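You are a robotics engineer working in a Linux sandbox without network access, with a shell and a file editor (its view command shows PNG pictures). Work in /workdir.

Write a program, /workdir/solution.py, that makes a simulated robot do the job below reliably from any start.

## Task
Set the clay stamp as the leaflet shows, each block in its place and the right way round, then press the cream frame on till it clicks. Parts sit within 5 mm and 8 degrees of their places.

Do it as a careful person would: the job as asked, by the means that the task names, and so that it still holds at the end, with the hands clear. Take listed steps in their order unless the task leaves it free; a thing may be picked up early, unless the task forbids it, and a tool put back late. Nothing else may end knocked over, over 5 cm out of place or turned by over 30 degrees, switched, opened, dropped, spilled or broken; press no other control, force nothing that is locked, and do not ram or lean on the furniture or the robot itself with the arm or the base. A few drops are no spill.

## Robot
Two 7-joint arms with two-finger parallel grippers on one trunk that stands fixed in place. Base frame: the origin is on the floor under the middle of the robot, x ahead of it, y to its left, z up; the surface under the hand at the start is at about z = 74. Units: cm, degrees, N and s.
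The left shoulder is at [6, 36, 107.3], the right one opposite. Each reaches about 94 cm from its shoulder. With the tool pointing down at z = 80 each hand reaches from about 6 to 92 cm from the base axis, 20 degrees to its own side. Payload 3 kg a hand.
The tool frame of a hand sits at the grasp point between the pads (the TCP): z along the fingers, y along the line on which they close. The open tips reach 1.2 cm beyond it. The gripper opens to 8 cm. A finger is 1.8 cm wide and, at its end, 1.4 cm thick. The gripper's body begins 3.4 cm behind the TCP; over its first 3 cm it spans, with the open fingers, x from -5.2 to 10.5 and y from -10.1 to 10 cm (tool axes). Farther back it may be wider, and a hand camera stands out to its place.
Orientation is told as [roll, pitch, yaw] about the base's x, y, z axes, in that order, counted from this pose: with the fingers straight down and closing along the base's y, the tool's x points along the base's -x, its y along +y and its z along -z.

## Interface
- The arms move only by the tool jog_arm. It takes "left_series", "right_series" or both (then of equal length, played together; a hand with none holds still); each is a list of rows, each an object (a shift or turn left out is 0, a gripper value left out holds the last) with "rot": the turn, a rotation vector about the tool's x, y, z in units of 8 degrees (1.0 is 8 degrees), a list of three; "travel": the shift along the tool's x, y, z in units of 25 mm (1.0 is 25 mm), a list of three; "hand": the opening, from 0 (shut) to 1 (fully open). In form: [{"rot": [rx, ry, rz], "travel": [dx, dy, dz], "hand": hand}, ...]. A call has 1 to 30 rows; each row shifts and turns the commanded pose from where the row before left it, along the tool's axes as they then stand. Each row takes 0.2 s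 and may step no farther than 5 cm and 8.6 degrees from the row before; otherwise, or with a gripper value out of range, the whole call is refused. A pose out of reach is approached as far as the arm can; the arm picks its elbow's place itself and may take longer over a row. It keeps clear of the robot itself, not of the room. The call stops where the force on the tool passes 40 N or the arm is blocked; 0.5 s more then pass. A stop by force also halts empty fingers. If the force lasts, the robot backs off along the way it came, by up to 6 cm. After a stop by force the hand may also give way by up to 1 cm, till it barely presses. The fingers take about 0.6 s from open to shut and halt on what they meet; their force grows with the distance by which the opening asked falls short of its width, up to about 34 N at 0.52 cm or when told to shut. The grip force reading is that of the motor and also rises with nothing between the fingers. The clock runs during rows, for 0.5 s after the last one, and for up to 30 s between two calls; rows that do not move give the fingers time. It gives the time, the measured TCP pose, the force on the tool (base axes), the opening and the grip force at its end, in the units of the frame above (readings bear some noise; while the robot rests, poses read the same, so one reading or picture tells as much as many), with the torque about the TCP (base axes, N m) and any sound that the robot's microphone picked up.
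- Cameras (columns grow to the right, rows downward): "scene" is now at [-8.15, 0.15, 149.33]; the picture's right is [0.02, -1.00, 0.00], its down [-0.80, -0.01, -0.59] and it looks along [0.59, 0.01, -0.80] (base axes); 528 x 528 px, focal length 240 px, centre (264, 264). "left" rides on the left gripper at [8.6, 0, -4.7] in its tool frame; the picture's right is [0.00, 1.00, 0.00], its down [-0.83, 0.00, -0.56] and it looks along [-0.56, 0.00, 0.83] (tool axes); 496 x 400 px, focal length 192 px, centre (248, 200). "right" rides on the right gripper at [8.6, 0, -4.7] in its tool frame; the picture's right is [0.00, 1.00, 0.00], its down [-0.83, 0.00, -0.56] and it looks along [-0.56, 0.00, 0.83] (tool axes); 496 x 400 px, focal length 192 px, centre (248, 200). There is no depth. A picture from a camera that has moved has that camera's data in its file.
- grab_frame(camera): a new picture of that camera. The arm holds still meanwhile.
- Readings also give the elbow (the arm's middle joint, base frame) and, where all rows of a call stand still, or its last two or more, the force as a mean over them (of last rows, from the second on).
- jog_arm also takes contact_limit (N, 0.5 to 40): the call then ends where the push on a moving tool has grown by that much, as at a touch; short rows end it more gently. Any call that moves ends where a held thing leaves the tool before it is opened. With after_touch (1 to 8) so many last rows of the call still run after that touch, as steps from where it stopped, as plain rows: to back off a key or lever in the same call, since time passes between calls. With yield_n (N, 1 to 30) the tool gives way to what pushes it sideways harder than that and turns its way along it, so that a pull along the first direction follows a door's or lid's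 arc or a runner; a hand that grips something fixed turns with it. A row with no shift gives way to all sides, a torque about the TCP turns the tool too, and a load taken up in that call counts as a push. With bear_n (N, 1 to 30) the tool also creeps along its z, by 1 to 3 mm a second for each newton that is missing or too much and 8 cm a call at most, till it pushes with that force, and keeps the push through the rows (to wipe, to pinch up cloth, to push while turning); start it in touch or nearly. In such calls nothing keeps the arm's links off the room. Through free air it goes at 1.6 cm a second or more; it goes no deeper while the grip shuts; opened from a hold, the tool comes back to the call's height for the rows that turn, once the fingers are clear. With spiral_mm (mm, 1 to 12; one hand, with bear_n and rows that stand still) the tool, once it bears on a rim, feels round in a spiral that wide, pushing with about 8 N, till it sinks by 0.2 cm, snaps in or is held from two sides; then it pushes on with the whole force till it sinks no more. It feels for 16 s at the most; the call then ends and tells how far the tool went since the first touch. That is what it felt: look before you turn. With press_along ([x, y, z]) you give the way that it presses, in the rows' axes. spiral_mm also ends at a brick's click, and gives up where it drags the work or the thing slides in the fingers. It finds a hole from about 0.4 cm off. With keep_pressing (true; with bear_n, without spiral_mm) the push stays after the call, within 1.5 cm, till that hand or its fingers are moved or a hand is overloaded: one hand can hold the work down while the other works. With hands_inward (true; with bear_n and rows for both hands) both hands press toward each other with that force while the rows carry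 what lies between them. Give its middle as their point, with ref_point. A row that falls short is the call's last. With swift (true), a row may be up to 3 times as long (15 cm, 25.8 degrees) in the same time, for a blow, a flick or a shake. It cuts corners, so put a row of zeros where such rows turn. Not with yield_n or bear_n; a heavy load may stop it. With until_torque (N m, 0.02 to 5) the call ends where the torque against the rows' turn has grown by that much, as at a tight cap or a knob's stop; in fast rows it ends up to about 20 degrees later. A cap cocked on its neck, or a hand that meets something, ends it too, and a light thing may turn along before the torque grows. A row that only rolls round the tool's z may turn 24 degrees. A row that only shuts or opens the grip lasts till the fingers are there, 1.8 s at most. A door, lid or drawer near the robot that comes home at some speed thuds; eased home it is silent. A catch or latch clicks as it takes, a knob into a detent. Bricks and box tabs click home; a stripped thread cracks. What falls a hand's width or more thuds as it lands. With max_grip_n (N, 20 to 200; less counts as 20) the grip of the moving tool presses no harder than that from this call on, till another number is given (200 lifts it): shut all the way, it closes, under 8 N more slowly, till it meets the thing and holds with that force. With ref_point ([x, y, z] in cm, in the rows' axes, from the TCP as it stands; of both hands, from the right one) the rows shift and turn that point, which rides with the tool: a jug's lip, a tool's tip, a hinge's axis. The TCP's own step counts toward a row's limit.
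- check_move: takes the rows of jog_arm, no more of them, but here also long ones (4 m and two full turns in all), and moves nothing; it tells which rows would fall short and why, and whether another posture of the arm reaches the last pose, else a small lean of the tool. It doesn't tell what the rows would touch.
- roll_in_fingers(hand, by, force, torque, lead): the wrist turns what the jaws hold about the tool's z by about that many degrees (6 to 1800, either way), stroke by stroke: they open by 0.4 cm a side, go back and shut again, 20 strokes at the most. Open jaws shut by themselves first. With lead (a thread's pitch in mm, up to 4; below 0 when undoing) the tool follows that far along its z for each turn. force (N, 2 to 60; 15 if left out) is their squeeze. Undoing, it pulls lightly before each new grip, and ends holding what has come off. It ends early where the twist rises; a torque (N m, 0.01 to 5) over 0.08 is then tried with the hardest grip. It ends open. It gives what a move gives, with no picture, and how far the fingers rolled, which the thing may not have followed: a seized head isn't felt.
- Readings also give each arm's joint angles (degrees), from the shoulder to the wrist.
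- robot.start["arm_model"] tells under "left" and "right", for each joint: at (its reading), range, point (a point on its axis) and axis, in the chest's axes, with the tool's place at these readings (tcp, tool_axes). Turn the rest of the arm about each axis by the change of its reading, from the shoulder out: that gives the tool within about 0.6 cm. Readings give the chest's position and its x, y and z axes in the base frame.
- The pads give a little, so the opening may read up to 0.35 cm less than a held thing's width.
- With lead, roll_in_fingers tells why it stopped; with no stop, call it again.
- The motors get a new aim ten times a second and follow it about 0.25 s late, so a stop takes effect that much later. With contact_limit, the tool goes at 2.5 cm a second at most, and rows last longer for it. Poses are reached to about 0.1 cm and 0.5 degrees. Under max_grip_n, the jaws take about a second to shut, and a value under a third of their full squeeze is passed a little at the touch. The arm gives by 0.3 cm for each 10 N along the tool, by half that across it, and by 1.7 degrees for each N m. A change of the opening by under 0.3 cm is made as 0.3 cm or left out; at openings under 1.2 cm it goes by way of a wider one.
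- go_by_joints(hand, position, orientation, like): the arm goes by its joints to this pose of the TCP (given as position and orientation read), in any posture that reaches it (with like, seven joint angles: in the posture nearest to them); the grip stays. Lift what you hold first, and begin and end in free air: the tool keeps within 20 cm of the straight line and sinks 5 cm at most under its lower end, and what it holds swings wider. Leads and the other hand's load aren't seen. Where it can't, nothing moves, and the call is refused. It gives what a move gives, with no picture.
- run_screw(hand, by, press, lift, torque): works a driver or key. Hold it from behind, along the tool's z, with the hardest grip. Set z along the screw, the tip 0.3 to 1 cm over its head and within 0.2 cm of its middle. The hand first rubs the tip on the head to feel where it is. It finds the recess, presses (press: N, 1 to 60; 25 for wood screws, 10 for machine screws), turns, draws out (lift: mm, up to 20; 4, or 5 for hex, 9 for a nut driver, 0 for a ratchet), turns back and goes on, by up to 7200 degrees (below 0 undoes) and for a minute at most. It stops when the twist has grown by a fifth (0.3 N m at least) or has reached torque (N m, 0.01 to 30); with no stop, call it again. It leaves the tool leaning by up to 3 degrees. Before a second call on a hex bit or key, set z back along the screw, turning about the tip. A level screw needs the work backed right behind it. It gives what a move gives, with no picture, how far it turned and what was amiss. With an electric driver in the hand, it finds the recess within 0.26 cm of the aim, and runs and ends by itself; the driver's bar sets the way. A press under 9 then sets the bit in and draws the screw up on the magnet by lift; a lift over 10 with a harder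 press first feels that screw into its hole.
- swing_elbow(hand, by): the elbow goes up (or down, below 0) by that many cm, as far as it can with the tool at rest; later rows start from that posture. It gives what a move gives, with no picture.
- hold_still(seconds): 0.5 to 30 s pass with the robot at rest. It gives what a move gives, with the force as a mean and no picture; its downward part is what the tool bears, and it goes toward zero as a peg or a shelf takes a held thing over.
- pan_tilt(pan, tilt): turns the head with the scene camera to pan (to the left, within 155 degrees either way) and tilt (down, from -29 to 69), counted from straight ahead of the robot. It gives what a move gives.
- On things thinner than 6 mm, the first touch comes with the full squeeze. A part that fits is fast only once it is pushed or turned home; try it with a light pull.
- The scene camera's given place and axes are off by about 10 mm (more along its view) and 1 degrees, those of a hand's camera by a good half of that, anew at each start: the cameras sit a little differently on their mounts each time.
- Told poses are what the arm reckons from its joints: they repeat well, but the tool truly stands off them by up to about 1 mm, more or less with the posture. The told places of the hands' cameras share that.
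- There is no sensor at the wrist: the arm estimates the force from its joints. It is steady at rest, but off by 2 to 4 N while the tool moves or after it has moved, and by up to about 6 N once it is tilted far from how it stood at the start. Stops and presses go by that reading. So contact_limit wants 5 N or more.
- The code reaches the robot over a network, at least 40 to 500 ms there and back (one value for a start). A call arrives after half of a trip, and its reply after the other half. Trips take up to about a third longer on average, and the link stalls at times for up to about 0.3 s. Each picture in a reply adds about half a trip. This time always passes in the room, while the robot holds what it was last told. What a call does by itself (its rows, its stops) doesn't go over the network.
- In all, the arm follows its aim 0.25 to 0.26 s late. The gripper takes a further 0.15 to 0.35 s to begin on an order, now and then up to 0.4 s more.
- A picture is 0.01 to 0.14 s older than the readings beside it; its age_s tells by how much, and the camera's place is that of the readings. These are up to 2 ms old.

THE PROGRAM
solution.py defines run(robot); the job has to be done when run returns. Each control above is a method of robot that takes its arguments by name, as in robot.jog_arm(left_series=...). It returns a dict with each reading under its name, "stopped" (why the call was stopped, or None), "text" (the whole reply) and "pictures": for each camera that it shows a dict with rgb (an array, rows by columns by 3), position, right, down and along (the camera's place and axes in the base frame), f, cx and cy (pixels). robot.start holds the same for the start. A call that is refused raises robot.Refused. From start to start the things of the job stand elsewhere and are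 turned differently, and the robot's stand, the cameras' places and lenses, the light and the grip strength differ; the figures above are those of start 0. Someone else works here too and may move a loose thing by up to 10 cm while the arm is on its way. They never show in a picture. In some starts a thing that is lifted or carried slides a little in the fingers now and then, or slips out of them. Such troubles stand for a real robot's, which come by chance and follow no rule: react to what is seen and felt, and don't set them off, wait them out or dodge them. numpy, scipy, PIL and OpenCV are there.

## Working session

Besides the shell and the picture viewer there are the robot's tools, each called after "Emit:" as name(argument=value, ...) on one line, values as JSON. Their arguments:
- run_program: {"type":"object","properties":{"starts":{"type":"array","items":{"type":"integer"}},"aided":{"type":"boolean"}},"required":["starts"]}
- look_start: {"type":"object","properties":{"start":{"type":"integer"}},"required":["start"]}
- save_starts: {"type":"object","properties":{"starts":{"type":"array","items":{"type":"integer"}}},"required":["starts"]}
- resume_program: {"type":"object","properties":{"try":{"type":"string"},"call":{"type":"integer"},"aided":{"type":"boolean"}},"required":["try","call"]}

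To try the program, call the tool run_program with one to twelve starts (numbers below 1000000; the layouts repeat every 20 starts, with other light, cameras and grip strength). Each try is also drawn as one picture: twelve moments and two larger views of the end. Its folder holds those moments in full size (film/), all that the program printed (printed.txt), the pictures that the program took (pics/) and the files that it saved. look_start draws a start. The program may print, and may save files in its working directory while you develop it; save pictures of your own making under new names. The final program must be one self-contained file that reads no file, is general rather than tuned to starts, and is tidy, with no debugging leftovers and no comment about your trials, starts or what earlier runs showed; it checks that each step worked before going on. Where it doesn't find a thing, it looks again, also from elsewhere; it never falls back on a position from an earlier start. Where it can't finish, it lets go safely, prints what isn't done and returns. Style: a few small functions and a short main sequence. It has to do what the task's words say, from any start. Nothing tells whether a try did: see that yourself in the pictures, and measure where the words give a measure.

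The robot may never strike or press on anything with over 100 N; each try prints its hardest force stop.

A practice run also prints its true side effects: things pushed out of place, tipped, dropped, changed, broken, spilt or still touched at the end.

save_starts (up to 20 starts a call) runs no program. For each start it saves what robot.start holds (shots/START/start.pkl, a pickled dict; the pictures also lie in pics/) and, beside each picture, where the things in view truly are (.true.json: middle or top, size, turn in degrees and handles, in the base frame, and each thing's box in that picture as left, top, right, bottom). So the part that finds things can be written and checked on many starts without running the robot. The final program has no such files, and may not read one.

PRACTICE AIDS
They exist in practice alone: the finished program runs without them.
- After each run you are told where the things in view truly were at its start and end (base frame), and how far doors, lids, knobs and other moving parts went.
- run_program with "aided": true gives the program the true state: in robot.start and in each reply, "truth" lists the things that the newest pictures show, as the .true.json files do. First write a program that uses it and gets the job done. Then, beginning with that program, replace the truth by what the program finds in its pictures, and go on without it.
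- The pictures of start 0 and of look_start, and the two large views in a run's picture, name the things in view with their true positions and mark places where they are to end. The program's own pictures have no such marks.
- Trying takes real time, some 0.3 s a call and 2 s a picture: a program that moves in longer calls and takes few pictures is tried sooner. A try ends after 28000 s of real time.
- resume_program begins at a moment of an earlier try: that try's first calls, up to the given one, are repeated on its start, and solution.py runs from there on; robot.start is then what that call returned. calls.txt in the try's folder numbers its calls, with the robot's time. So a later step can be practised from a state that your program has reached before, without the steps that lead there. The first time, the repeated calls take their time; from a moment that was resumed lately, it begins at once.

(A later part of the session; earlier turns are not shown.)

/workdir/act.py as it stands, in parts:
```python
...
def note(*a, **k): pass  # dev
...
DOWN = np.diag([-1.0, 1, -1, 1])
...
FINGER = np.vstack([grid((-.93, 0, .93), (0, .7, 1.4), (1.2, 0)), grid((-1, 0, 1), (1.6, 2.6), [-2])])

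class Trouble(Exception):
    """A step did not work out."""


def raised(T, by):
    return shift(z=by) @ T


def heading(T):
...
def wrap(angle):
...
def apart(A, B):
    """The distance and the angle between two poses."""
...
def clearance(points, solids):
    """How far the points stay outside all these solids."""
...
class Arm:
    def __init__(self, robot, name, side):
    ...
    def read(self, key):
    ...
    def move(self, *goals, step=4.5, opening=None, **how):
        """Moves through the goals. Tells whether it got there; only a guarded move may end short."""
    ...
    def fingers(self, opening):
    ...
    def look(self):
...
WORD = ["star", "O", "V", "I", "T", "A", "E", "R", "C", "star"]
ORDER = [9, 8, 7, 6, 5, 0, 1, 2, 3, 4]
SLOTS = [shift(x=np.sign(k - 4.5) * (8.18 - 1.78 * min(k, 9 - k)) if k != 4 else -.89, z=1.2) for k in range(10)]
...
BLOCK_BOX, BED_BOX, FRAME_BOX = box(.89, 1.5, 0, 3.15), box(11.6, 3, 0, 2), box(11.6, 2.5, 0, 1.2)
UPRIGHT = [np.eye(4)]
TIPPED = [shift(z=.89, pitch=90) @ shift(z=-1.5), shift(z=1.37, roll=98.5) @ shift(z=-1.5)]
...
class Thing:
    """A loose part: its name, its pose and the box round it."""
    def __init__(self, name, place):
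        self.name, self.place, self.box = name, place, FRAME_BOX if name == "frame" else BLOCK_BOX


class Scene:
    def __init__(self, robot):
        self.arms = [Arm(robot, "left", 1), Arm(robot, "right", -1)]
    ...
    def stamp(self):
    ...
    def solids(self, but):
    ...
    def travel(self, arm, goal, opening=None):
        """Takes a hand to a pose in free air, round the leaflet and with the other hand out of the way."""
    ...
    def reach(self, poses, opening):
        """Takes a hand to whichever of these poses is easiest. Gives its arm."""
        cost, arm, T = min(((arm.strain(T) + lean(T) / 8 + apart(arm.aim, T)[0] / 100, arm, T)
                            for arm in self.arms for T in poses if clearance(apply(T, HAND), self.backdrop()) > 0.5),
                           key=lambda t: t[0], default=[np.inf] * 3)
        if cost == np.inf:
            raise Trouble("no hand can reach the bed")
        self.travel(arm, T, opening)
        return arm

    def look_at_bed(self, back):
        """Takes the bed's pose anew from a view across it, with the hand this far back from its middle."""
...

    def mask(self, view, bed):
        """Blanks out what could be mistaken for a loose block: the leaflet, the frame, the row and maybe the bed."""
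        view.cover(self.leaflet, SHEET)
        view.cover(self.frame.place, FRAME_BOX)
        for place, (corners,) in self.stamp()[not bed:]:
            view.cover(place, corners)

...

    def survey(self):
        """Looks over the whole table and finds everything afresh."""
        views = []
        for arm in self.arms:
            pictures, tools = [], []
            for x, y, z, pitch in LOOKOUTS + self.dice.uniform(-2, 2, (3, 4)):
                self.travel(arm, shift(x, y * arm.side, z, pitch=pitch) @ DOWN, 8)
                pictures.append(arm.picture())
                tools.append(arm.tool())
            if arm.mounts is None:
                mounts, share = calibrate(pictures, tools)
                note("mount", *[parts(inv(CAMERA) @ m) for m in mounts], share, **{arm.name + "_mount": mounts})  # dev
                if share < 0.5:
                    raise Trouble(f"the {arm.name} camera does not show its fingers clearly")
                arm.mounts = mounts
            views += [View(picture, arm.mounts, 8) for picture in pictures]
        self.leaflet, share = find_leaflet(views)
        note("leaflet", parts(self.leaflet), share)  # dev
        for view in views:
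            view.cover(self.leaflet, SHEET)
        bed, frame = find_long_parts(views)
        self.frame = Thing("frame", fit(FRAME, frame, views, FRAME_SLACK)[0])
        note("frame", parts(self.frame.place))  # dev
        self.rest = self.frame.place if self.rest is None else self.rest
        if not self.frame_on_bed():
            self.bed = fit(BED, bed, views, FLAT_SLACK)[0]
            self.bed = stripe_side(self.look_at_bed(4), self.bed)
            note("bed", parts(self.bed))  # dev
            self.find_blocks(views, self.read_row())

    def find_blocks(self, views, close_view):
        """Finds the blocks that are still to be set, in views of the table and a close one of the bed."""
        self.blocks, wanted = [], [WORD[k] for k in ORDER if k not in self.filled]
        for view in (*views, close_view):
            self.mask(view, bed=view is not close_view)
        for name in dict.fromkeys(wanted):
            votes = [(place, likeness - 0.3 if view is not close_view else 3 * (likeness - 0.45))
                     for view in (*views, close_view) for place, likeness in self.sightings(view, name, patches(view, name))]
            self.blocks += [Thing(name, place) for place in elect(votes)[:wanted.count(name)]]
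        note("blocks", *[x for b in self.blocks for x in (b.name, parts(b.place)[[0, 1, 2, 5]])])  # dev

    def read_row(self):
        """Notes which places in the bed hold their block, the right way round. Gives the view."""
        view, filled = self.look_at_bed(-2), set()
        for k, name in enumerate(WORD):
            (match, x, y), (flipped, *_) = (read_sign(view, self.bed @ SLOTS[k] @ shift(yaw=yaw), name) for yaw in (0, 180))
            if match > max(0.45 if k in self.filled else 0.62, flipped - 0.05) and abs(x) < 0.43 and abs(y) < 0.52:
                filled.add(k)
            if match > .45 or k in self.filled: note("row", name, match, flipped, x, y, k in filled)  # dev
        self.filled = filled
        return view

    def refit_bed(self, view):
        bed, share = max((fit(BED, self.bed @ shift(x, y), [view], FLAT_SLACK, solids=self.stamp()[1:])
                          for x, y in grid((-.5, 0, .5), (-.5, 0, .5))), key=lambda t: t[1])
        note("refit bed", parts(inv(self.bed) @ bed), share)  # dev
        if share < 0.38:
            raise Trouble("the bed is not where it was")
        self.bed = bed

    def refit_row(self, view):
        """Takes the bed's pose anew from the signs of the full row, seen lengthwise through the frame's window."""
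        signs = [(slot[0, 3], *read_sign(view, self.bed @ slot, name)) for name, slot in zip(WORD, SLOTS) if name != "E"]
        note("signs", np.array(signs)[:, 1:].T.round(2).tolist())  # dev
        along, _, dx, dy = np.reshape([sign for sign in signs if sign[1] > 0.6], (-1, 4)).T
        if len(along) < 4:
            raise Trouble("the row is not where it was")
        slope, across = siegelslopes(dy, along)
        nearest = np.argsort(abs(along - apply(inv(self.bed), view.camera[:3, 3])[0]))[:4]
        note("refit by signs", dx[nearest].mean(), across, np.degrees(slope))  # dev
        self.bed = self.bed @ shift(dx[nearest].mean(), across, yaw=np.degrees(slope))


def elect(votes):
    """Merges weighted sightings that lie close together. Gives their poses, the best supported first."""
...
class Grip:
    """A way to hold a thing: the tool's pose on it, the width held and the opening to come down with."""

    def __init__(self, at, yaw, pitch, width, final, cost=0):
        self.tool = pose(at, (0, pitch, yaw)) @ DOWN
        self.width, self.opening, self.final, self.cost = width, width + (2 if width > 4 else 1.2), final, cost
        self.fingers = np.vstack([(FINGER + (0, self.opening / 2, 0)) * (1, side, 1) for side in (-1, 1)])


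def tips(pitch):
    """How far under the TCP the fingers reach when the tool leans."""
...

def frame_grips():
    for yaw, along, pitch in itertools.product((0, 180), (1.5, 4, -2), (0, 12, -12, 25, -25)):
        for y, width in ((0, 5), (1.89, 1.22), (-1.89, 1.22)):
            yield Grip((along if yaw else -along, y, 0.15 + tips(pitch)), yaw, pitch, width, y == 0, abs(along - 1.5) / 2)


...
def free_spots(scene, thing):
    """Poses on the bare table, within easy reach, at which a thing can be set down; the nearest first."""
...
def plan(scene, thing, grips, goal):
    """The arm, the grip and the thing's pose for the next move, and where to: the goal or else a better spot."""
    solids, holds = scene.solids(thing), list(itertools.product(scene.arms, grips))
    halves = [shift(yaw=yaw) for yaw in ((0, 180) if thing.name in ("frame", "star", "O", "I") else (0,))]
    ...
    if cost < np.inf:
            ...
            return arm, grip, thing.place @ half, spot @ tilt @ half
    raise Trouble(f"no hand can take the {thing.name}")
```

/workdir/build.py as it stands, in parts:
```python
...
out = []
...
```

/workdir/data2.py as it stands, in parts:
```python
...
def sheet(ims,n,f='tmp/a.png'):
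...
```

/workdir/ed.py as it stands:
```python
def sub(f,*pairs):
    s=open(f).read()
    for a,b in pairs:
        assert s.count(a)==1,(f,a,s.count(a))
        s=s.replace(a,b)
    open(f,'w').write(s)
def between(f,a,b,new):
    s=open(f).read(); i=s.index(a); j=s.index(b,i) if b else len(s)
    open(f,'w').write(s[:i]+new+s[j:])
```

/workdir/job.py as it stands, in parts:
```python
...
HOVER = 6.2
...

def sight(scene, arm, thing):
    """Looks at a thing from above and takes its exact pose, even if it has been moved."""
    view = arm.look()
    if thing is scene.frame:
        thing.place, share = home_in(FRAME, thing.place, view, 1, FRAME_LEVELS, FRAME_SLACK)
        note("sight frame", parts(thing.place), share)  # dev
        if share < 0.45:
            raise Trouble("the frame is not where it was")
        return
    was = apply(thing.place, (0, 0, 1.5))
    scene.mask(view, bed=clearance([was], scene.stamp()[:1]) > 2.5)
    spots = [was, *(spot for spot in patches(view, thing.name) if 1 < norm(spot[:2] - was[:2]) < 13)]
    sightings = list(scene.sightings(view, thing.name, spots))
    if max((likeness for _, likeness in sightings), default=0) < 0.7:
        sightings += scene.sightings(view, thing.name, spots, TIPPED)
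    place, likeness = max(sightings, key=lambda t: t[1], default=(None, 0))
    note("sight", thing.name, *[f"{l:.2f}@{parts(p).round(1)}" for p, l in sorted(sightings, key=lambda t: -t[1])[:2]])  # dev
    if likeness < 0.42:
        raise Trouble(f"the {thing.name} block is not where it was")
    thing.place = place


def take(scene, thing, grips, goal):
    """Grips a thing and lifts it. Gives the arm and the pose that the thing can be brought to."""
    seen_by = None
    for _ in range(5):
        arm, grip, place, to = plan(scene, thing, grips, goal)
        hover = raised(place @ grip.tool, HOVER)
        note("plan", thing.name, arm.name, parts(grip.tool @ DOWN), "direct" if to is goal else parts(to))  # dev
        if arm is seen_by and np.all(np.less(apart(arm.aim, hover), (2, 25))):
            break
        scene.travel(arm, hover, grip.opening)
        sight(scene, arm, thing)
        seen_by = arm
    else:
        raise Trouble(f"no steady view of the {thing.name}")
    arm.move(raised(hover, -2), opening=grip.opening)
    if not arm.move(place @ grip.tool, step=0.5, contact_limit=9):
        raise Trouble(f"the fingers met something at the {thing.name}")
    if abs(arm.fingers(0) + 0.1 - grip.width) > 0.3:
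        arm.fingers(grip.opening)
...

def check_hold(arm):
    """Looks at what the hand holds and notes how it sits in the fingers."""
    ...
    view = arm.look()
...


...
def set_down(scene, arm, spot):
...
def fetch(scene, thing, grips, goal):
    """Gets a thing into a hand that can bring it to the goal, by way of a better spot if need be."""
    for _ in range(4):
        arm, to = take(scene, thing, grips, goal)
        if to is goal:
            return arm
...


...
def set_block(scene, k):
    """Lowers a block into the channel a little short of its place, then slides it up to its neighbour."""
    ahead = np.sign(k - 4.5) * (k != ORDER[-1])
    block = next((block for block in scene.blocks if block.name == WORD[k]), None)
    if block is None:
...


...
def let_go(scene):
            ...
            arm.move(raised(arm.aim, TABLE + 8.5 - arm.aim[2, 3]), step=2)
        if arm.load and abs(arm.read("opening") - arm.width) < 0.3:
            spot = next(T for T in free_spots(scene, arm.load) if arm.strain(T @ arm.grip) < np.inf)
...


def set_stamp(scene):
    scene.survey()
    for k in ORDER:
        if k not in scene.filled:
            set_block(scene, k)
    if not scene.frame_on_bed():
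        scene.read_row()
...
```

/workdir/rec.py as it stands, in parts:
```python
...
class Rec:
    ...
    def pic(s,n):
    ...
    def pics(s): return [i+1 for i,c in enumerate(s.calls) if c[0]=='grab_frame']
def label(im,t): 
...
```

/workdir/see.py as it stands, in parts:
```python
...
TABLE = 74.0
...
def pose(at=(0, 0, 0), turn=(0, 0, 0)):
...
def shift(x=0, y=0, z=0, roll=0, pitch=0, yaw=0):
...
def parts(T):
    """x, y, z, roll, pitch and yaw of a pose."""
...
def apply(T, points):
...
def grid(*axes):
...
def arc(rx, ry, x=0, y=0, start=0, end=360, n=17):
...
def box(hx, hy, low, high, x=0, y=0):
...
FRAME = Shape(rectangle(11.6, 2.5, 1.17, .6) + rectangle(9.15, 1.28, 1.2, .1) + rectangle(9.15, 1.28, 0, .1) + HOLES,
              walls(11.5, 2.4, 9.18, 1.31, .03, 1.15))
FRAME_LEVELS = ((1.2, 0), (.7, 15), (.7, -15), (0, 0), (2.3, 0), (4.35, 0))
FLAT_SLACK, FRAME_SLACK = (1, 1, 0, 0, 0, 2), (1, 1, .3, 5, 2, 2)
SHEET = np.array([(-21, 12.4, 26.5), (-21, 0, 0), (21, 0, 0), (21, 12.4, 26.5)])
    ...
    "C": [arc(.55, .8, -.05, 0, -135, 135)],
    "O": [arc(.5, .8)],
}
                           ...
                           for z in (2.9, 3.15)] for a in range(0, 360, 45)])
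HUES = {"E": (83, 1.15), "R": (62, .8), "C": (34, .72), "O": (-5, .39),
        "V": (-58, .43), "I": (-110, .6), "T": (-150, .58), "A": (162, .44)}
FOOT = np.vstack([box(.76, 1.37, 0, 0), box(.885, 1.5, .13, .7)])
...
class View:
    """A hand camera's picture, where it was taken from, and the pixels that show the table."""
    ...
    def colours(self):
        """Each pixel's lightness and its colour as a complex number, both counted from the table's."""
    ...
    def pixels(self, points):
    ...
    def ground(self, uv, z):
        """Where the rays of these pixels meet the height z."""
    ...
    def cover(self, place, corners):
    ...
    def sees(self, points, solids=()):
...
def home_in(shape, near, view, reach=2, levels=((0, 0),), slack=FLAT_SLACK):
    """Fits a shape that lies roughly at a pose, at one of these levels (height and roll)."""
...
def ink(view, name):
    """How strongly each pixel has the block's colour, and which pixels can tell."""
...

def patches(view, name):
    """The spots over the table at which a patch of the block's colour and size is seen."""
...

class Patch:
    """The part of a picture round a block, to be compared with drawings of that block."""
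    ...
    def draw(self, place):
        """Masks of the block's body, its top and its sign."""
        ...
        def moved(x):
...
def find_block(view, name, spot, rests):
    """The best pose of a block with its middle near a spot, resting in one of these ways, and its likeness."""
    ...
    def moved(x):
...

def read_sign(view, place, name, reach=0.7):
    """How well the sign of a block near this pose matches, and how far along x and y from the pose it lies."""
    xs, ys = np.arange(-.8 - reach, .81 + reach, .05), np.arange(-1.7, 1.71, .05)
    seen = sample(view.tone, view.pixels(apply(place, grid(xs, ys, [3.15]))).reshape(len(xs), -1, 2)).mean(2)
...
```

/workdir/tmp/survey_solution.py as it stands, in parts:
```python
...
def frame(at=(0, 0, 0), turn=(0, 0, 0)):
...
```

```bash
cd /workdir; python - <<'E'
from ed import *
between('see.py','def patches(','class Patch:','''def patches(view, name, thick=0):
    """The spots over the table with a patch of the block's colour and size, at least so thick, and their strengths."""
    def square(side):
        return np.ones([2 * round(side / 2 * view.focal / (view.camera[2, 3] - TABLE)) + 1] * 2)
    image, valid = ink(view, name)
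    if name == "star":
        image = cv2.morphologyEx(image, cv2.MORPH_TOPHAT, square(5)) - 0.2
    inked = cv2.morphologyEx((image > 0.45) * valid, cv2.MORPH_OPEN, np.ones((2, 2)))
    mask = cv2.morphologyEx(cv2.morphologyEx(inked, cv2.MORPH_CLOSE, square(0.7)), cv2.MORPH_OPEN, square(thick))
    count, labels, stats, centres = cv2.connectedComponentsWithStats(mask)
    for i, spot in zip(range(1, count), view.ground(centres[1:], TABLE + 1.5)):
        size = stats[i, 4] * (apply(inv(view.camera), spot)[2] / view.focal) ** 2
        if 1.5 < size < 25 and 24 < spot[0] < 89.5 and abs(spot[1]) < 60:
            yield spot, np.percentile(image[labels == i], 60)


''')
sub('see.py',('''def read_sign(view, place, name, reach=0.7):
    """How well the sign of a block near this pose matches, and how far along x and y from the pose it lies."""
    xs, ys = np.arange(-.8 - reach, .81 + reach, .05), np.arange(-1.7, 1.71, .05)''',
'''def read_sign(view, place, name, aside):
    """How well the sign of a block near this pose matches, and how far along x and y from the pose it lies."""
    xs, ys = np.arange(-1.5, 1.51, .05), np.arange(-1.1 - aside, 1.11 + aside, .05)'''),
('"O": [arc(.5, .8)]','"O": [arc(.48, .85)]'))
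sub('act.py',('''class Trouble(Exception):
    """A step did not work out."""
''','''class Trouble(Exception):
    """A step did not work out."""


class Awkward(Trouble):
    """A thing can't be taken properly as it lies."""
'''),
('raise Trouble("no hand can reach the bed")','raise Trouble("no hand can reach there")'),
('raise Trouble(f"no hand can take the {thing.name}")','raise Awkward(f"no hand can take the {thing.name}")'),
('''read_sign(view, self.bed @ slot, name))''','''read_sign(view, self.bed @ slot, name, 0.6))'''),
('''    def __init__(self, at, yaw, pitch, width, final, cost=0):
        self.tool = pose(at, (0, pitch, yaw)) @ DOWN
        self.width, self.opening, self.final, self.cost = width, width + (2 if width > 4 else 1.2), final, cost
        self.fingers = np.vstack([(FINGER + (0, self.opening / 2, 0)) * (1, side, 1) for side in (-1, 1)])
''','''    def __init__(self, at, yaw, pitch, width, final, cost=0, play=0.3):
        self.tool, self.final, self.cost = pose(at, (0, pitch, yaw)) @ DOWN, final, cost
        self.width, self.play, self.opening = width, play, width + 2 * play + (1.4 if width > 4 else 0.6)
        self.fingers = np.vstack([(FINGER + (0, gap / 2, 0)) * (1, side, 1) for gap in (self.opening, width) for side in (-1, 1)])
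'''),
('''def frame_grips():''','''def rough_grips():
    """Wide grips on a block that may lie any way up; the lower and the nearer to its middle, the better."""
    for yaw, pitch, off, height in grid(range(0, 360, 45), (0, 25, -25), (0, .4, -.4, .8, -.8), (.15, 1.35, 2.15, 2.6, 4.5)):
        yield Grip(apply(shift(yaw=yaw), (off, 0, height + tips(pitch))), yaw, pitch, 3, True,
                   2 * (height + abs(off)) + yaw % 90 / 20, play=1.5)


def frame_grips():'''),
('''y == 0, abs(along - 1.5) / 2)''','''y == 0 and pitch > -20,
                       abs(along - 1.5) / 2)'''),
)
between('act.py','    def mask(self, view, bed):','    def survey(self):','''    def crowds(self, spot):
        """Whether a block with its middle here lies on or against the bed or the frame."""
        return clearance([spot], [(self.bed, [BED_BOX]), (self.frame.place, [FRAME_BOX])]) < 2

    def mask(self, view):
        """Blanks out what could be mistaken for a block on the table."""
        view.cover(self.leaflet, SHEET)
        for place, (corners,) in self.stamp():
            view.cover(place, corners)

    def blots(self, view, name):
        """The solid patches of a block's colour in a close view, whatever it lies on, and their strengths."""
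        view.cover(self.leaflet, SHEET)
        for k in self.filled & {0, 9}:
            view.cover(self.bed @ SLOTS[k], BLOCK_BOX)
        return patches(view, name, 0.8)

''')
between('act.py','    def find_blocks(','    def refit_bed(','''    def find_blocks(self, views, close_view):
        """Finds the blocks that are still to be set, in views of the table and a close one of the bed."""
        self.blocks, wanted = [], [WORD[k] for k in ORDER if k not in self.filled]
        for view in views:
            self.mask(view)
        for name in dict.fromkeys(wanted):
            sightings = [find_block(view, name, spot, UPRIGHT) for view in views for spot, _ in patches(view, name)]
            votes = [(place, likeness - 0.3) for place, likeness in sightings]
            votes += [(shift(*spot[:2], TABLE), 2 * (strength - 0.55))
                      for spot, strength in self.blots(close_view, name) if self.crowds(spot)]
            self.blocks += [Thing(name, place) for place in elect(votes)[:wanted.count(name)]]
        note("blocks", *[x for b in self.blocks for x in (b.name, parts(b.place)[[0, 1, 2, 5]])])  # dev

    def read_row(self):
        """Checks which places in the bed hold their block, the right way round and with no gap. Gives the view."""
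        view, known, self.filled = self.look_at_bed(-5), self.filled | {-1, 10}, set()
        for k, name in enumerate(WORD):
            (match, x, y), (flipped, *_) = (read_sign(view, self.bed @ SLOTS[k] @ shift(yaw=yaw), name, 0.35) for yaw in (0, 180))
            if (k in known or {k - 1, k + 1} <= known) and match > max(0.5, flipped - 0.05) and abs(x) < 0.48:
                self.filled.add(k)
            if match > .45 or k in known: note("row", name, match, flipped, x, y, k in self.filled)  # dev
        return view

''')
between('job.py','def sight(','def check_hold(','''def sight(scene, arm, thing):
    """Looks at a thing from above and takes its exact pose, even if it has been moved."""
    view = arm.look()
    if thing is scene.frame:
        thing.place, share = home_in(FRAME, thing.place, view, 1, FRAME_LEVELS, FRAME_SLACK)
        note("sight frame", parts(thing.place), share)  # dev
        if share < 0.45:
            raise Trouble("the frame is not where it was")
        return
    scene.mask(view)
    spots = [thing.middle(), *(spot for spot, _ in patches(view, thing.name) if 1 < norm(spot - thing.middle()) < 13)]
    sightings = [find_block(view, thing.name, spot, UPRIGHT) for spot in spots]
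    if max(likeness for _, likeness in sightings) < 0.7:
        sightings += [find_block(view, thing.name, spot, TIPPED) for spot in spots]
    place, likeness = max(sightings, key=lambda t: t[1])
    note("sight", thing.name, *[f"{l:.2f}@{p[:3, 3].round(1)} up {p[2, 2]:.1f} {heading(p):.0f}" for p, l in sorted(sightings, key=lambda t: -t[1])[:2]])  # dev
    if likeness < 0.42:
        raise Awkward(f"the {thing.name} block does not stand where it was")
    thing.place = place


def grasp(arm, thing, grip, place):
    """Comes down on a thing, shuts the fingers and lifts it."""
    T = place @ grip.tool
    arm.move(raised(T, HOVER - 2), opening=grip.opening)
    if arm.move(T, step=0.5, contact_limit=9) and abs(arm.fingers(0) + 0.1 - grip.width) < grip.play:
        arm.load, arm.grip, arm.width = thing, grip.tool, arm.read("opening")
    else:
        arm.fingers(grip.opening)
    arm.move(raised(T, HOVER), step=2)
    if arm.load is None:
        raise Awkward(f"the fingers missed the {thing.name}")


def take(scene, thing, grips, goal):
    """Picks a thing up. Gives the arm and the pose that the thing can be brought to."""
    seen_by = None
    for _ in range(5):
        arm, grip, place, to = plan(scene, thing, grips, goal)
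        hover = raised(place @ grip.tool, HOVER)
        note("plan", thing.name, arm.name, parts(grip.tool @ DOWN), "direct" if to is goal else parts(to))  # dev
        if arm is seen_by and np.all(np.less(apart(arm.aim, hover), (2, 25))):
            grasp(arm, thing, grip, place)
            return arm, to
        scene.travel(arm, hover, grip.opening)
        sight(scene, arm, thing)
        seen_by = arm
    raise Awkward(f"no steady view of the {thing.name}")


def take_roughly(scene, block):
    """Picks a block up however it lies, going by its colour from right above. Gives the arm and a roomy spot."""
    for _ in range(2):
        over = [shift(*block.middle()[:2], TABLE + 12, yaw=yaw) @ shift(x=8) @ DOWN for yaw in range(0, 360, 45)]
        near = [blot for blot in scene.blots(scene.reach(over, 8).look(), block.name) if norm(blot[0] - block.middle()) < 4]
        note("blots", block.name, *[f"{s:.2f}@{p[:2].round(1)}" for p, s in near])  # dev
        if not near:
            raise Trouble(f"the {block.name} block is not where it was")
        block.place = shift(*max(near, key=lambda t: t[1])[0][:2], TABLE, yaw=heading(scene.bed))
    spots = scene.dice.choice(list(free_spots(scene, block)), 30)
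    goal = max(spots, key=lambda T: clearance([T[:3, 3]], scene.solids(block)))
    arm, grip, place, to = plan(scene, block, list(rough_grips()), goal)
    note("plan rough", block.name, arm.name, parts(grip.tool @ DOWN), parts(inv(scene.bed) @ place)[:2], parts(to))  # dev
    scene.travel(arm, raised(place @ grip.tool, HOVER), grip.opening)
    grasp(arm, block, grip, place)
    arm.grip = raised(grip.tool, 0.1 - apply(grip.tool, grip.fingers)[:, 2].min())
    return arm, to


''')
sub('job.py',('''    for _ in range(4):
        arm, to = take(scene, thing, grips, goal)
''','''    for _ in range(6):
        try:
            arm, to = take(scene, thing, grips, goal)
        except Awkward:
            note("AWKWARD", __import__("sys").exc_info()[1])  # dev
            if thing is scene.frame:
                raise
            arm, to = take_roughly(scene, thing)
'''),
('''    ahead = np.sign(k - 4.5) * (k != ORDER[-1])
''','''    outward = 1 if k > 4 else -1
    ahead = 0 if k - outward in scene.filled else outward
'''),
('''        if arm.load and abs(arm.read("opening") - arm.width) < 0.3:''','''        if arm.load and arm.read("opening") > 0.5:'''),
('''    scene.survey()
    for k in ORDER:''','''    scene.survey()
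    for block in scene.blocks:
        if scene.crowds(block.middle()):
            set_down(scene, *take_roughly(scene, block))
    for k in ORDER:'''))
sub('act.py',('''FRAME_BOX if name == "frame" else BLOCK_BOX
''','''FRAME_BOX if name == "frame" else BLOCK_BOX

    def middle(self):
        return apply(self.place, self.box.mean(0))
'''))
E
python build.py
cat > x8.py <<'E'
from rec import *
import os,act
from w9 import R
from multiprocessing import Pool
def one(d):
    r=Rec(os.path.basename(d)); sc=Scene(R); first=lambda w:[(i,a) for i,a,k in r.notes if a[0]==w]
    nb,b=first('blocks')[0]; last=lambda w:[a for i,a in first(w) if i<=nb][-1]
    nl=[i for i,a in first('leaflet') if i<=nb][-1]
    sc.leaflet=shift(*last('leaflet')[1]); sc.bed=shift(*last('bed')[1]); sc.frame=Thing('frame',shift(*last('frame')[1]))
    ps=[n for n in r.pics() if n<=nl][-6:]; views=[r.view(n) for n in ps]; close=r.view([n for n in r.pics() if n<=nb][-1])
    log=[]; act.note=lambda *a,**k: log.append(a)
    sc.find_blocks(views,close)
    old=[(nm,p) for nm,p in zip(b[1::2],b[2::2])]
    bad=[t.name for t in sc.blocks if not any(nm==t.name and norm(p[:2]-t.place[:2,3])<1.5 for nm,p in old)]
    names=list(dict.fromkeys(WORD[k] for k in ORDER)); s=''
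    for nm,a in zip(names,[a for a in log if a[0]=='locate']):
        sup=sorted([float(x.split('@')[0]) for x in a[1:]],reverse=True)+[0,0,0]; n=2 if nm=='star' else 1
        s+=f' {nm[0]} {sup[n-1]:.1f}'+(f'/{sup[n]:.2f}' if sup[n]>.05 else '')
    cl=min(clearance([t.middle()],[(sc.bed,[BED_BOX]),(sc.frame.place,[FRAME_BOX])]) for t in sc.blocks)
    return f'{d[5:]} {len(sc.blocks)} {bad} {cl:.1f}{s}'
with Pool(4) as p:
    for l in p.map(one,sorted(glob.glob('runs/01[345]_*'))): print(l)
E
nproc; time python x8.py
```

```text
1113 lines dev
2multiprocessing.pool.RemoteTraceback: 
"""
Traceback (most recent call last):
  File "/workdir/x8.py", line 9, in one
    sc.leaflet=shift(*last('leaflet')[1]); sc.bed=shift(*last('bed')[1]); sc.frame=Thing('frame',shift(*last('frame')[1]))
                                                                                                        ~~~~^^^^^^^^^
  File "/workdir/x8.py", line 7, in <lambda>
    nb,b=first('blocks')[0]; last=lambda w:[a for i,a in first(w) if i<=nb][-1]
                                           ~~~~~~~~~~~~~~~~~~~~~~~~~~~~~~~~^^^^
IndexError: list index out of range
"""

The above exception was the direct cause of the following exception:

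Traceback (most recent call last):
  File "/workdir/x8.py", line 22, in <module>
    for l in p.map(one,sorted(glob.glob('runs/01[345]_*'))): print(l)
             ~~~~~^^^^^^^^^^^^^^^^^^^^^^^^^^^^^^^^^^^^^^^^^
IndexError: list index out of range

real	0m38.149s
user	1m11.405s
sys	0m1.058s
```

```bash
cd /workdir; grep -E '^\[[0-9]+\] (leaflet|bed|frame)' runs/013_start40/log.txt | head -3; sed -i "s/sc.frame=Thing('frame',shift(\*last('frame')\[1\]))/sc.frame=Thing('frame',shift(*(last('frame')[1] if first('frame') else last('bed')[3])))/; s/Pool(4)/Pool(2)/" x8.py; time python x8.py 2>&1 | tail -26
```

```text
[14] leaflet [ 90.22 -18.39  74.     0.     0.   -86.11] 0.67
[16] bed [  50.27  -12.92   74.      0.      0.   -161.09] frame [77.48 -6.54 75.17 -0.13 -0.08 80.13]
[87] leaflet [ 90.24 -18.3   74.     0.     0.   -86.06] 0.65
013_start40 10 [] 5.7 s 1.6/0.07 C 1.1 R 2.2 E 0.5 A 1.6 O 2.8 V 3.2 I 3.2 T 2.6
013_start41 10 [] 5.6 s 1.6 C 2.5 R 3.0 E 1.0 A 1.7 O 2.7 V 3.1 I 3.0 T 2.4
013_start42 10 [] 4.4 s 0.5 C 1.7/0.50 R 0.5 E 1.5 A 0.4 O 1.6 V 2.0 I 3.3 T 1.0
013_start44 10 [] 4.3 s 1.4/0.30 C 3.0 R 0.3 E 0.8 A 1.1 O 0.9 V 3.1 I 2.1 T 1.6
013_start45 10 [] 4.3 s 1.5 C 1.7 R 2.6/0.26 E 0.5 A 2.7 O 1.1 V 1.8 I 3.3 T 2.8
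013_start47 10 [] 4.4 s 1.3/1.07 C 1.2 R 2.9/0.26 E 1.4 A 1.7 O 2.4 V 3.2 I 3.4 T 2.9
013_start48 10 [] 5.7 s 2.4/1.23 C 1.7/0.50 R 2.2 E 0.7 A 2.3 O 1.7 V 2.1 I 3.1 T 2.4
013_start50 10 [] 3.8 s 2.0 C 1.8 R 2.4/0.11 E 1.4 A 2.5 O 2.1 V 3.2 I 3.1 T 2.5
013_start51 10 [] 8.3 s 1.1 C 1.1 R 1.5/0.08 E 0.9/0.07 A 2.4 O 1.5 V 2.1 I 3.3 T 1.4
013_start54 10 [] 3.5 s 1.3 C 1.2 R 3.3 E 0.7 A 1.9 O 1.5 V 2.8 I 2.7 T 1.8
014_start63 10 [] 3.2 s 1.6/0.78 C 1.4 R 2.6 E 1.1 A 2.0 O 2.3 V 2.9 I 2.2 T 2.6
014_start65 10 [] 4.2 s 1.3/0.09 C 1.8 R 2.9/0.09 E 0.6/0.07 A 3.0 O 1.2 V 2.4 I 3.4 T 2.9
014_start73 10 [] 2.2 s 1.6/0.10 C 1.3 R 0.4/0.10 E 0.2 A 1.2 O 0.6 V 1.7 I 2.9 T 0.9
014_start78 10 [] 6.9 s 1.6/0.13 C 1.7 R 3.3 E 1.2 A 1.8 O 2.5 V 2.1 I 2.8 T 1.7
015_start81 10 [] 1.7 s 1.6/0.10 C 2.7 R 2.8/0.06 E 0.7 A 1.5 O 2.8 V 3.3 I 3.5 T 2.5
015_start82 10 [] 4.2 s 0.5 C 1.7 R 0.6/0.14 E 1.4 A 0.4 O 1.8 V 1.5 I 2.9 T 1.0
015_start84 10 [] 4.3 s 1.3/0.20 C 3.0 R 0.5 E 1.6 A 1.1 O 0.7 V 3.1 I 2.2 T 1.6
015_start87 10 [] 4.5 s 1.5/1.38 C 1.0 R 2.8 E 0.2 A 1.9 O 2.0 V 2.9 I 3.2 T 2.7
015_start90 10 [] 3.7 s 1.9/0.41 C 1.7 R 2.4 E 1.1 A 2.3 O 2.5 V 3.0 I 2.8 T 2.3
015_start92 10 [] 6.5 s 1.3/0.60 C 1.8 R 3.3 E 1.4 A 2.6 O 3.1 V 2.5 I 2.3 T 3.5
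015_start95 10 [] 3.2 s 1.5 C 2.1 R 3.4/0.08 E 0.5 A 2.5 O 2.3 V 2.1 I 3.3 T 2.8
015_start96 10 [] 3.7 s 1.4/0.90 C 0.6 R 3.2 E 1.1/0.44 A 1.6 O 1.7 V 3.0 I 3.0 T 2.7
015_start97 10 ['star'] 5.8 s 0.2/0.14 C 0.6 R 1.4 E 1.4 A 1.4 O 0.5 V 2.8 I 3.0 T 3.4
015_start99 10 [] 4.8 s 2.5 C 1.8 R 2.3/0.15 E 0.6 A 2.3 O 2.1 V 1.6 I 3.1 T 2.3
real	1m7.159s
user	2m10.314s
sys	0m1.031s
```

```bash
cd /workdir; for s in 013_start42 013_start47 015_start82 015_start87 015_start97 014_start73; do grep -m9 'locate' runs/$s/log.txt | cut -d' ' -f3- | sed -E 's/ +/ /g' | tr '\n' '|' | cut -c1-330; echo; done; cat > x9.py <<'E'
from rec import *
import os,act
from w9 import R
ims=[]
for d in ('015_start97','015_start87'):
    r=Rec(d); sc=Scene(R); first=lambda w:[(i,a) for i,a,k in r.notes if a[0]==w]
    nb,b=first('blocks')[0]; last=lambda w:[a for i,a in first(w) if i<=nb][-1]
    nl=[i for i,a in first('leaflet') if i<=nb][-1]
    sc.leaflet=shift(*last('leaflet')[1]); sc.bed=shift(*last('bed')[1]); sc.frame=Thing('frame',shift(*last('frame')[1]))
    for n in [n for n in r.pics() if n<=nl][-6:]:
        v=r.view(n); sc.mask(v); im=draw(v,[],k=1,mask=True)
        for spot,st in patches(v,'star'):
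            p,l=find_block(v,'star',spot,UPRIGHT); u,w=v.pixels(spot); cv2.putText(im,'%.2f'%l,(int(495-u),int(399-w)),0,.45,(0,255,255),1)
        ims.append(im[40:340])
sheet(ims,3)
E
python x9.py
```

```text
star (np.float64(0.54), array([ 42., -31.])) (np.float64(1.55), array([53., 30.]))|C (np.float64(1.72), array([ 47., -32.]))|R (np.float64(0.55), array([44., 22.]))|E (np.float64(1.48), array([ 79., -27.]))|A (np.float64(0.44), array([46., 30.]))|O (np.float64(1.57), array([53., 38.]))|V (np.float64(1.78), array([ 62., -28.]))|I

star (np.float64(1.27), array([ 48., -20.])) (np.float64(3.0), array([73., 21.]))|C (np.float64(1.24), array([ 67., -41.]))|R (np.float64(2.91), array([73., 7.])) (np.float64(0.26), array([ 68., -30.]))|E (np.float64(1.44), array([ 68., -30.]))|A (np.float64(1.72), array([80., 30.]))|O (np.float64(2.4), array([56., 25.]))|V (np.

1.57@[53. 30. 74.] 0.52@[ 42. -31. 74.] 0.28@[ 91. -44. 74.]|1.68@[ 47. -32. 74.]|1.95@[44. 22. 74.] 0.32@[ 79. -26. 74.]|1.37@[ 79. -27. 74.]|1.61@[46. 30. 74.]|1.77@[54. 38. 74.]|1.46@[ 62. -28. 74.]|2.84@[67. 14. 74.]|2.23@[ 41. -10. 74.]|

1.53@[ 48. -20. 74.] 2.79@[73. 21. 74.] 0.12@[79. 9. 74.] 0.11@[29. 30. 74.]|1.01@[ 67. -41. 74.]|3.64@[73. 7. 74.]|0.20@[ 68. -30. 74.]|1.93@[79. 29. 74.]|3.40@[55. 25. 74.]|2.93@[ 73. -16. 74.]|4.24@[64. 11. 74.]|2.70@[ 59. -20. 74.]|

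1.09@[ 45. -22. 74.] 3.05@[71. 20. 74.] 0.19@[ 90. -40. 74.]|2.07@[ 42. -18. 74.]|1.45@[52. 29. 74.]|1.37@[ 73. -16. 74.]|1.41@[64. 34. 74.]|0.48@[39. 32. 74.]|4.07@[ 55. -16. 74.]|3.02@[60. 24. 74.]|4.55@[56. -8. 74.]|

1.56@[ 48. -28. 74.] 2.77@[65. 18. 74.] 0.09@[79. 7. 74.]|1.34@[ 46. -35. 74.]|1.48@[43. 14. 74.] 0.09@[ 63. -31. 74.]|0.27@[ 64. -31. 74.]|2.40@[61. 32. 74.]|0.59@[44. 35. 74.]|1.71@[ 54. -29. 74.]|4.20@[62. 26. 74.]|0.93@[42. -8. 74.]|
```

View /workdir/tmp/a.png

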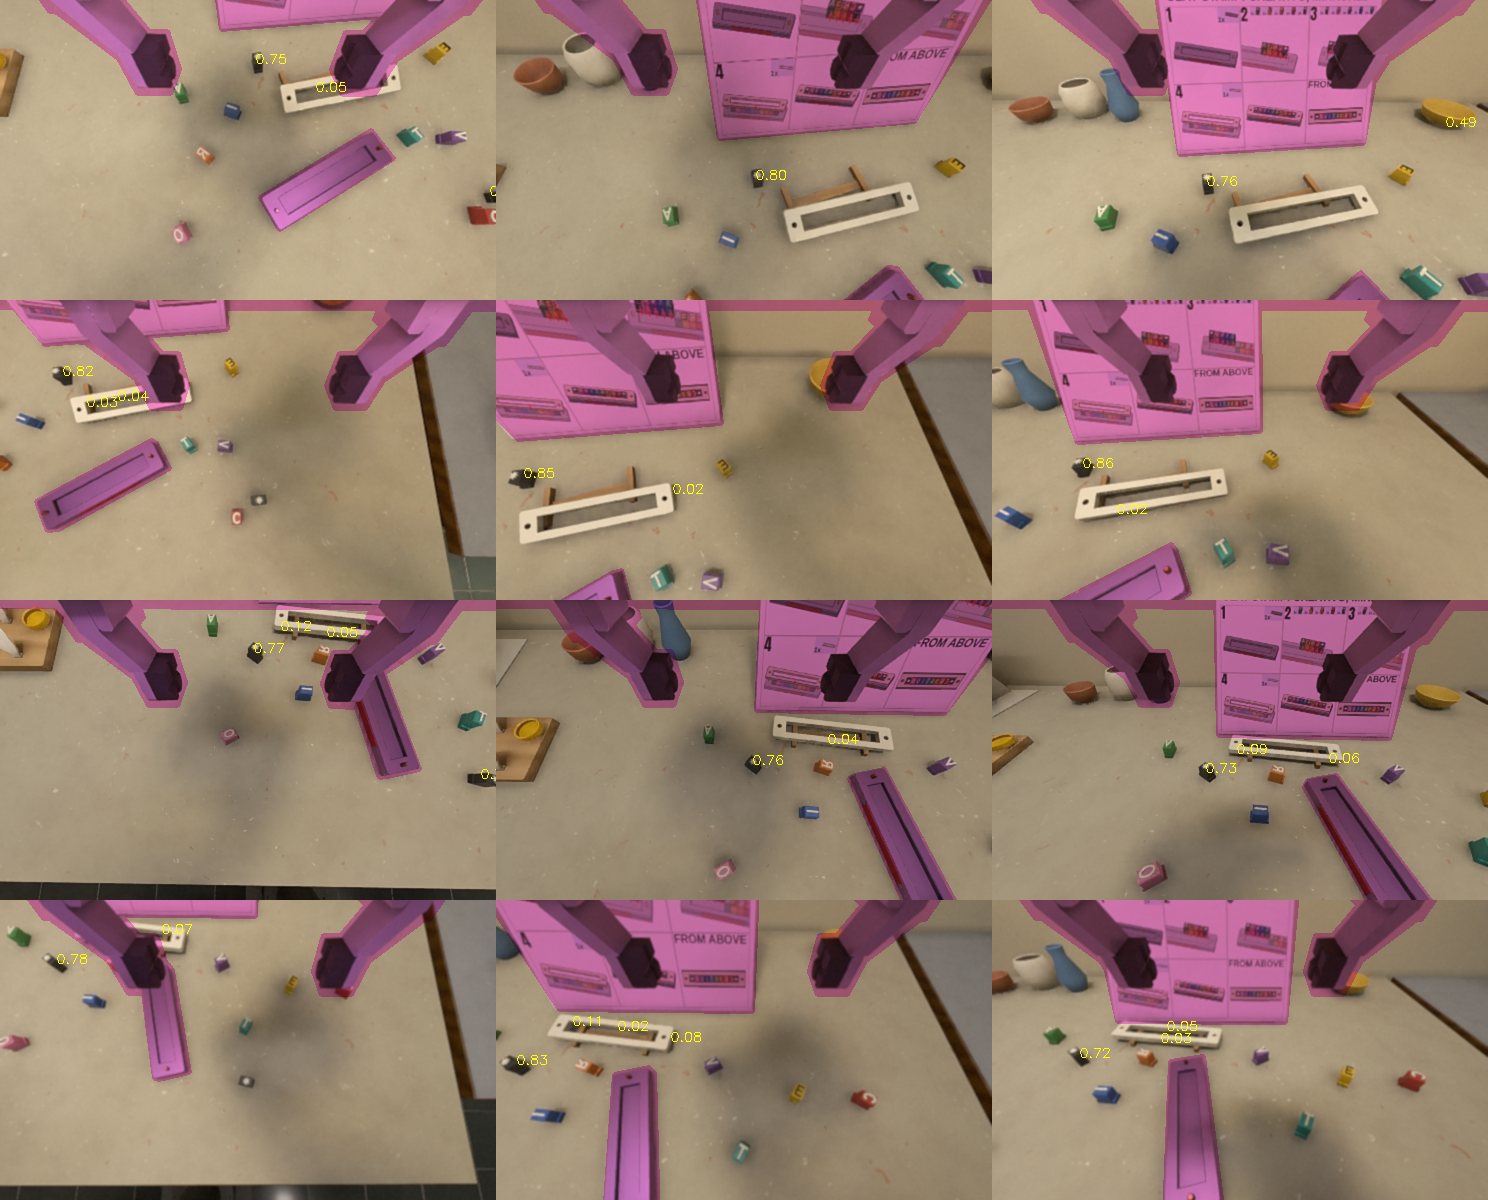

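```bash
cd /workdir; cat > x10.py <<'E'
from rec import *
import os,act
from w9 import R
S=[]
for d in sorted(glob.glob('runs/01[345]_*')):
    r=Rec(os.path.basename(d)); first=lambda w:[(i,a) for i,a,k in r.notes if a[0]==w]
    nb,b=first('blocks')[0]; last=lambda w:[a for i,a in first(w) if i<=nb][-1]
    nl=[i for i,a in first('leaflet') if i<=nb][-1]
    S.append(dict(d=d[5:],leaflet=shift(*last('leaflet')[1]),bed=shift(*last('bed')[1]),frame=shift(*(last('frame')[1] if first('frame') else last('bed')[3])),
      pics=[(r.pic(n)[1],r.mounts[r.pic(n)[0]]) for n in [n for n in r.pics() if n<=nl][-6:]+[[n for n in r.pics() if n<=nb][-1]]],blocks=[(nm,shift(p[0],p[1],74,yaw=p[-1])) for nm,p in zip(b[1::2],b[2::2])]))
pickle.dump(S,open('tmp/S.pkl','wb'))
st={}
for s in S:
    for p,m in s['pics'][:6]:
        v=View(p,m,8); v.cover(s['leaflet'],SHEET)
        for nm,P in s['blocks']:
            if nm=='star' or not v.sees(apply(P,BLOCK_BOX)).all(): continue
            mask=np.zeros(v.free.shape,np.uint8); cv2.fillConvexPoly(mask,cv2.convexHull(v.pixels(apply(P,BLOCK_BOX)).astype(np.int32)),1)
            c=v.colours[1][mask>0]; c=c[np.argsort(-abs(c))[:len(c)//3]]
            st.setdefault(nm,[]).append((wrap(np.angle(c.mean(),deg=True)-HUES[nm][0]),abs(c.mean())/HUES[nm][1],np.std(np.angle(c/c.mean(),deg=True))))
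for nm,a in st.items(): a=np.array(a); print(nm,HUES[nm],len(a),'hue',np.percentile(a[:,0],[2,10,50,90,98]).round(),'depth',np.percentile(a[:,1],[2,10,50,90]).round(2),'sd',np.median(a[:,2]).round())
E
python x10.py
```

```text
O (-5, 0.39) 63 hue [-17. -14.  -8.  -3.  -1.] depth [0.63 0.71 0.87 1.  ] sd 6.0
V (-58, 0.43) 97 hue [-12.  -9.  -2.  -0.   2.] depth [0.75 0.78 0.98 1.1 ] sd 3.0
I (-110, 0.6) 117 hue [-2. -1.  0.  3.  4.] depth [0.89 0.93 1.06 1.17] sd 1.0
R (62, 0.8) 94 hue [-12.  -9.  -1.   1.   4.] depth [0.37 0.52 0.89 1.04] sd 2.0
A (162, 0.44) 98 hue [-5. -3.  1.  5.  8.] depth [0.59 0.69 0.9  0.96] sd 6.0
T (-150, 0.58) 90 hue [ 1.  2.  4.  8. 10.] depth [0.63 0.76 1.   1.15] sd 2.0
C (34, 0.72) 60 hue [-9. -6. -3.  0.  1.] depth [0.53 0.62 0.87 1.02] sd 2.0
E (83, 1.15) 83 hue [-3. -2. -1.  0.  1.] depth [0.66 0.69 0.88 0.97] sd 1.0
```

```bash
cd /workdir; python - <<'E'
from ed import *
sub('see.py',('''HUES = {"E": (83, 1.15), "R": (62, .8), "C": (34, .72), "O": (-5, .39),
        "V": (-58, .43), "I": (-110, .6), "T": (-150, .58), "A": (162, .44)}''','''HUES = {"E": (83, 1.05), "R": (59, .75), "C": (31, .68), "O": (-12, .37),
        "V": (-62, .43), "I": (-110, .6), "T": (-146, .58), "A": (163, .41)}'''))
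E
cat > x11.py <<'E'
from rec import *
S=pickle.load(open('tmp/S.pkl','rb'))
ims=[]
for s in S:
    for p,m in s['pics'][:6]:
        v=View(p,m,8); v.cover(s['leaflet'],SHEET); v.cover(s['bed'],BED_BOX)
        for nm,P in s['blocks']:
            if not v.sees(apply(P,BLOCK_BOX)).all(): continue
            mid=apply(P,(0,0,1.5)); hit=[sp for sp,_ in patches(v,nm) if norm(sp-mid)<2]
            l=find_block(v,nm,hit[0],UPRIGHT)[1] if hit else -1
            if l<.45 and norm(mid-v.camera[:3,3])<48:
                l2=find_block(v,nm,mid,UPRIGHT)[1]
                im,val=ink(v,nm); u=tuple(map(float,v.pixels(mid))); big=lambda a:cv2.resize(cv2.getRectSubPix(a.astype(np.float32),(44,44),u),(110,110),interpolation=cv2.INTER_CUBIC)
                ims.append(label(np.hstack([big(v.rgb[...,::-1]),np.dstack([big(np.clip(im,0,1.3)*val*190)]*3)]).clip(0,255).astype(np.uint8),f"{s['d'][-2:]} {nm} {l:.2f} {l2:.2f}"))
print(len(ims)); sheet(ims[:56],7)
E
python x11.py
```

```text
47
```

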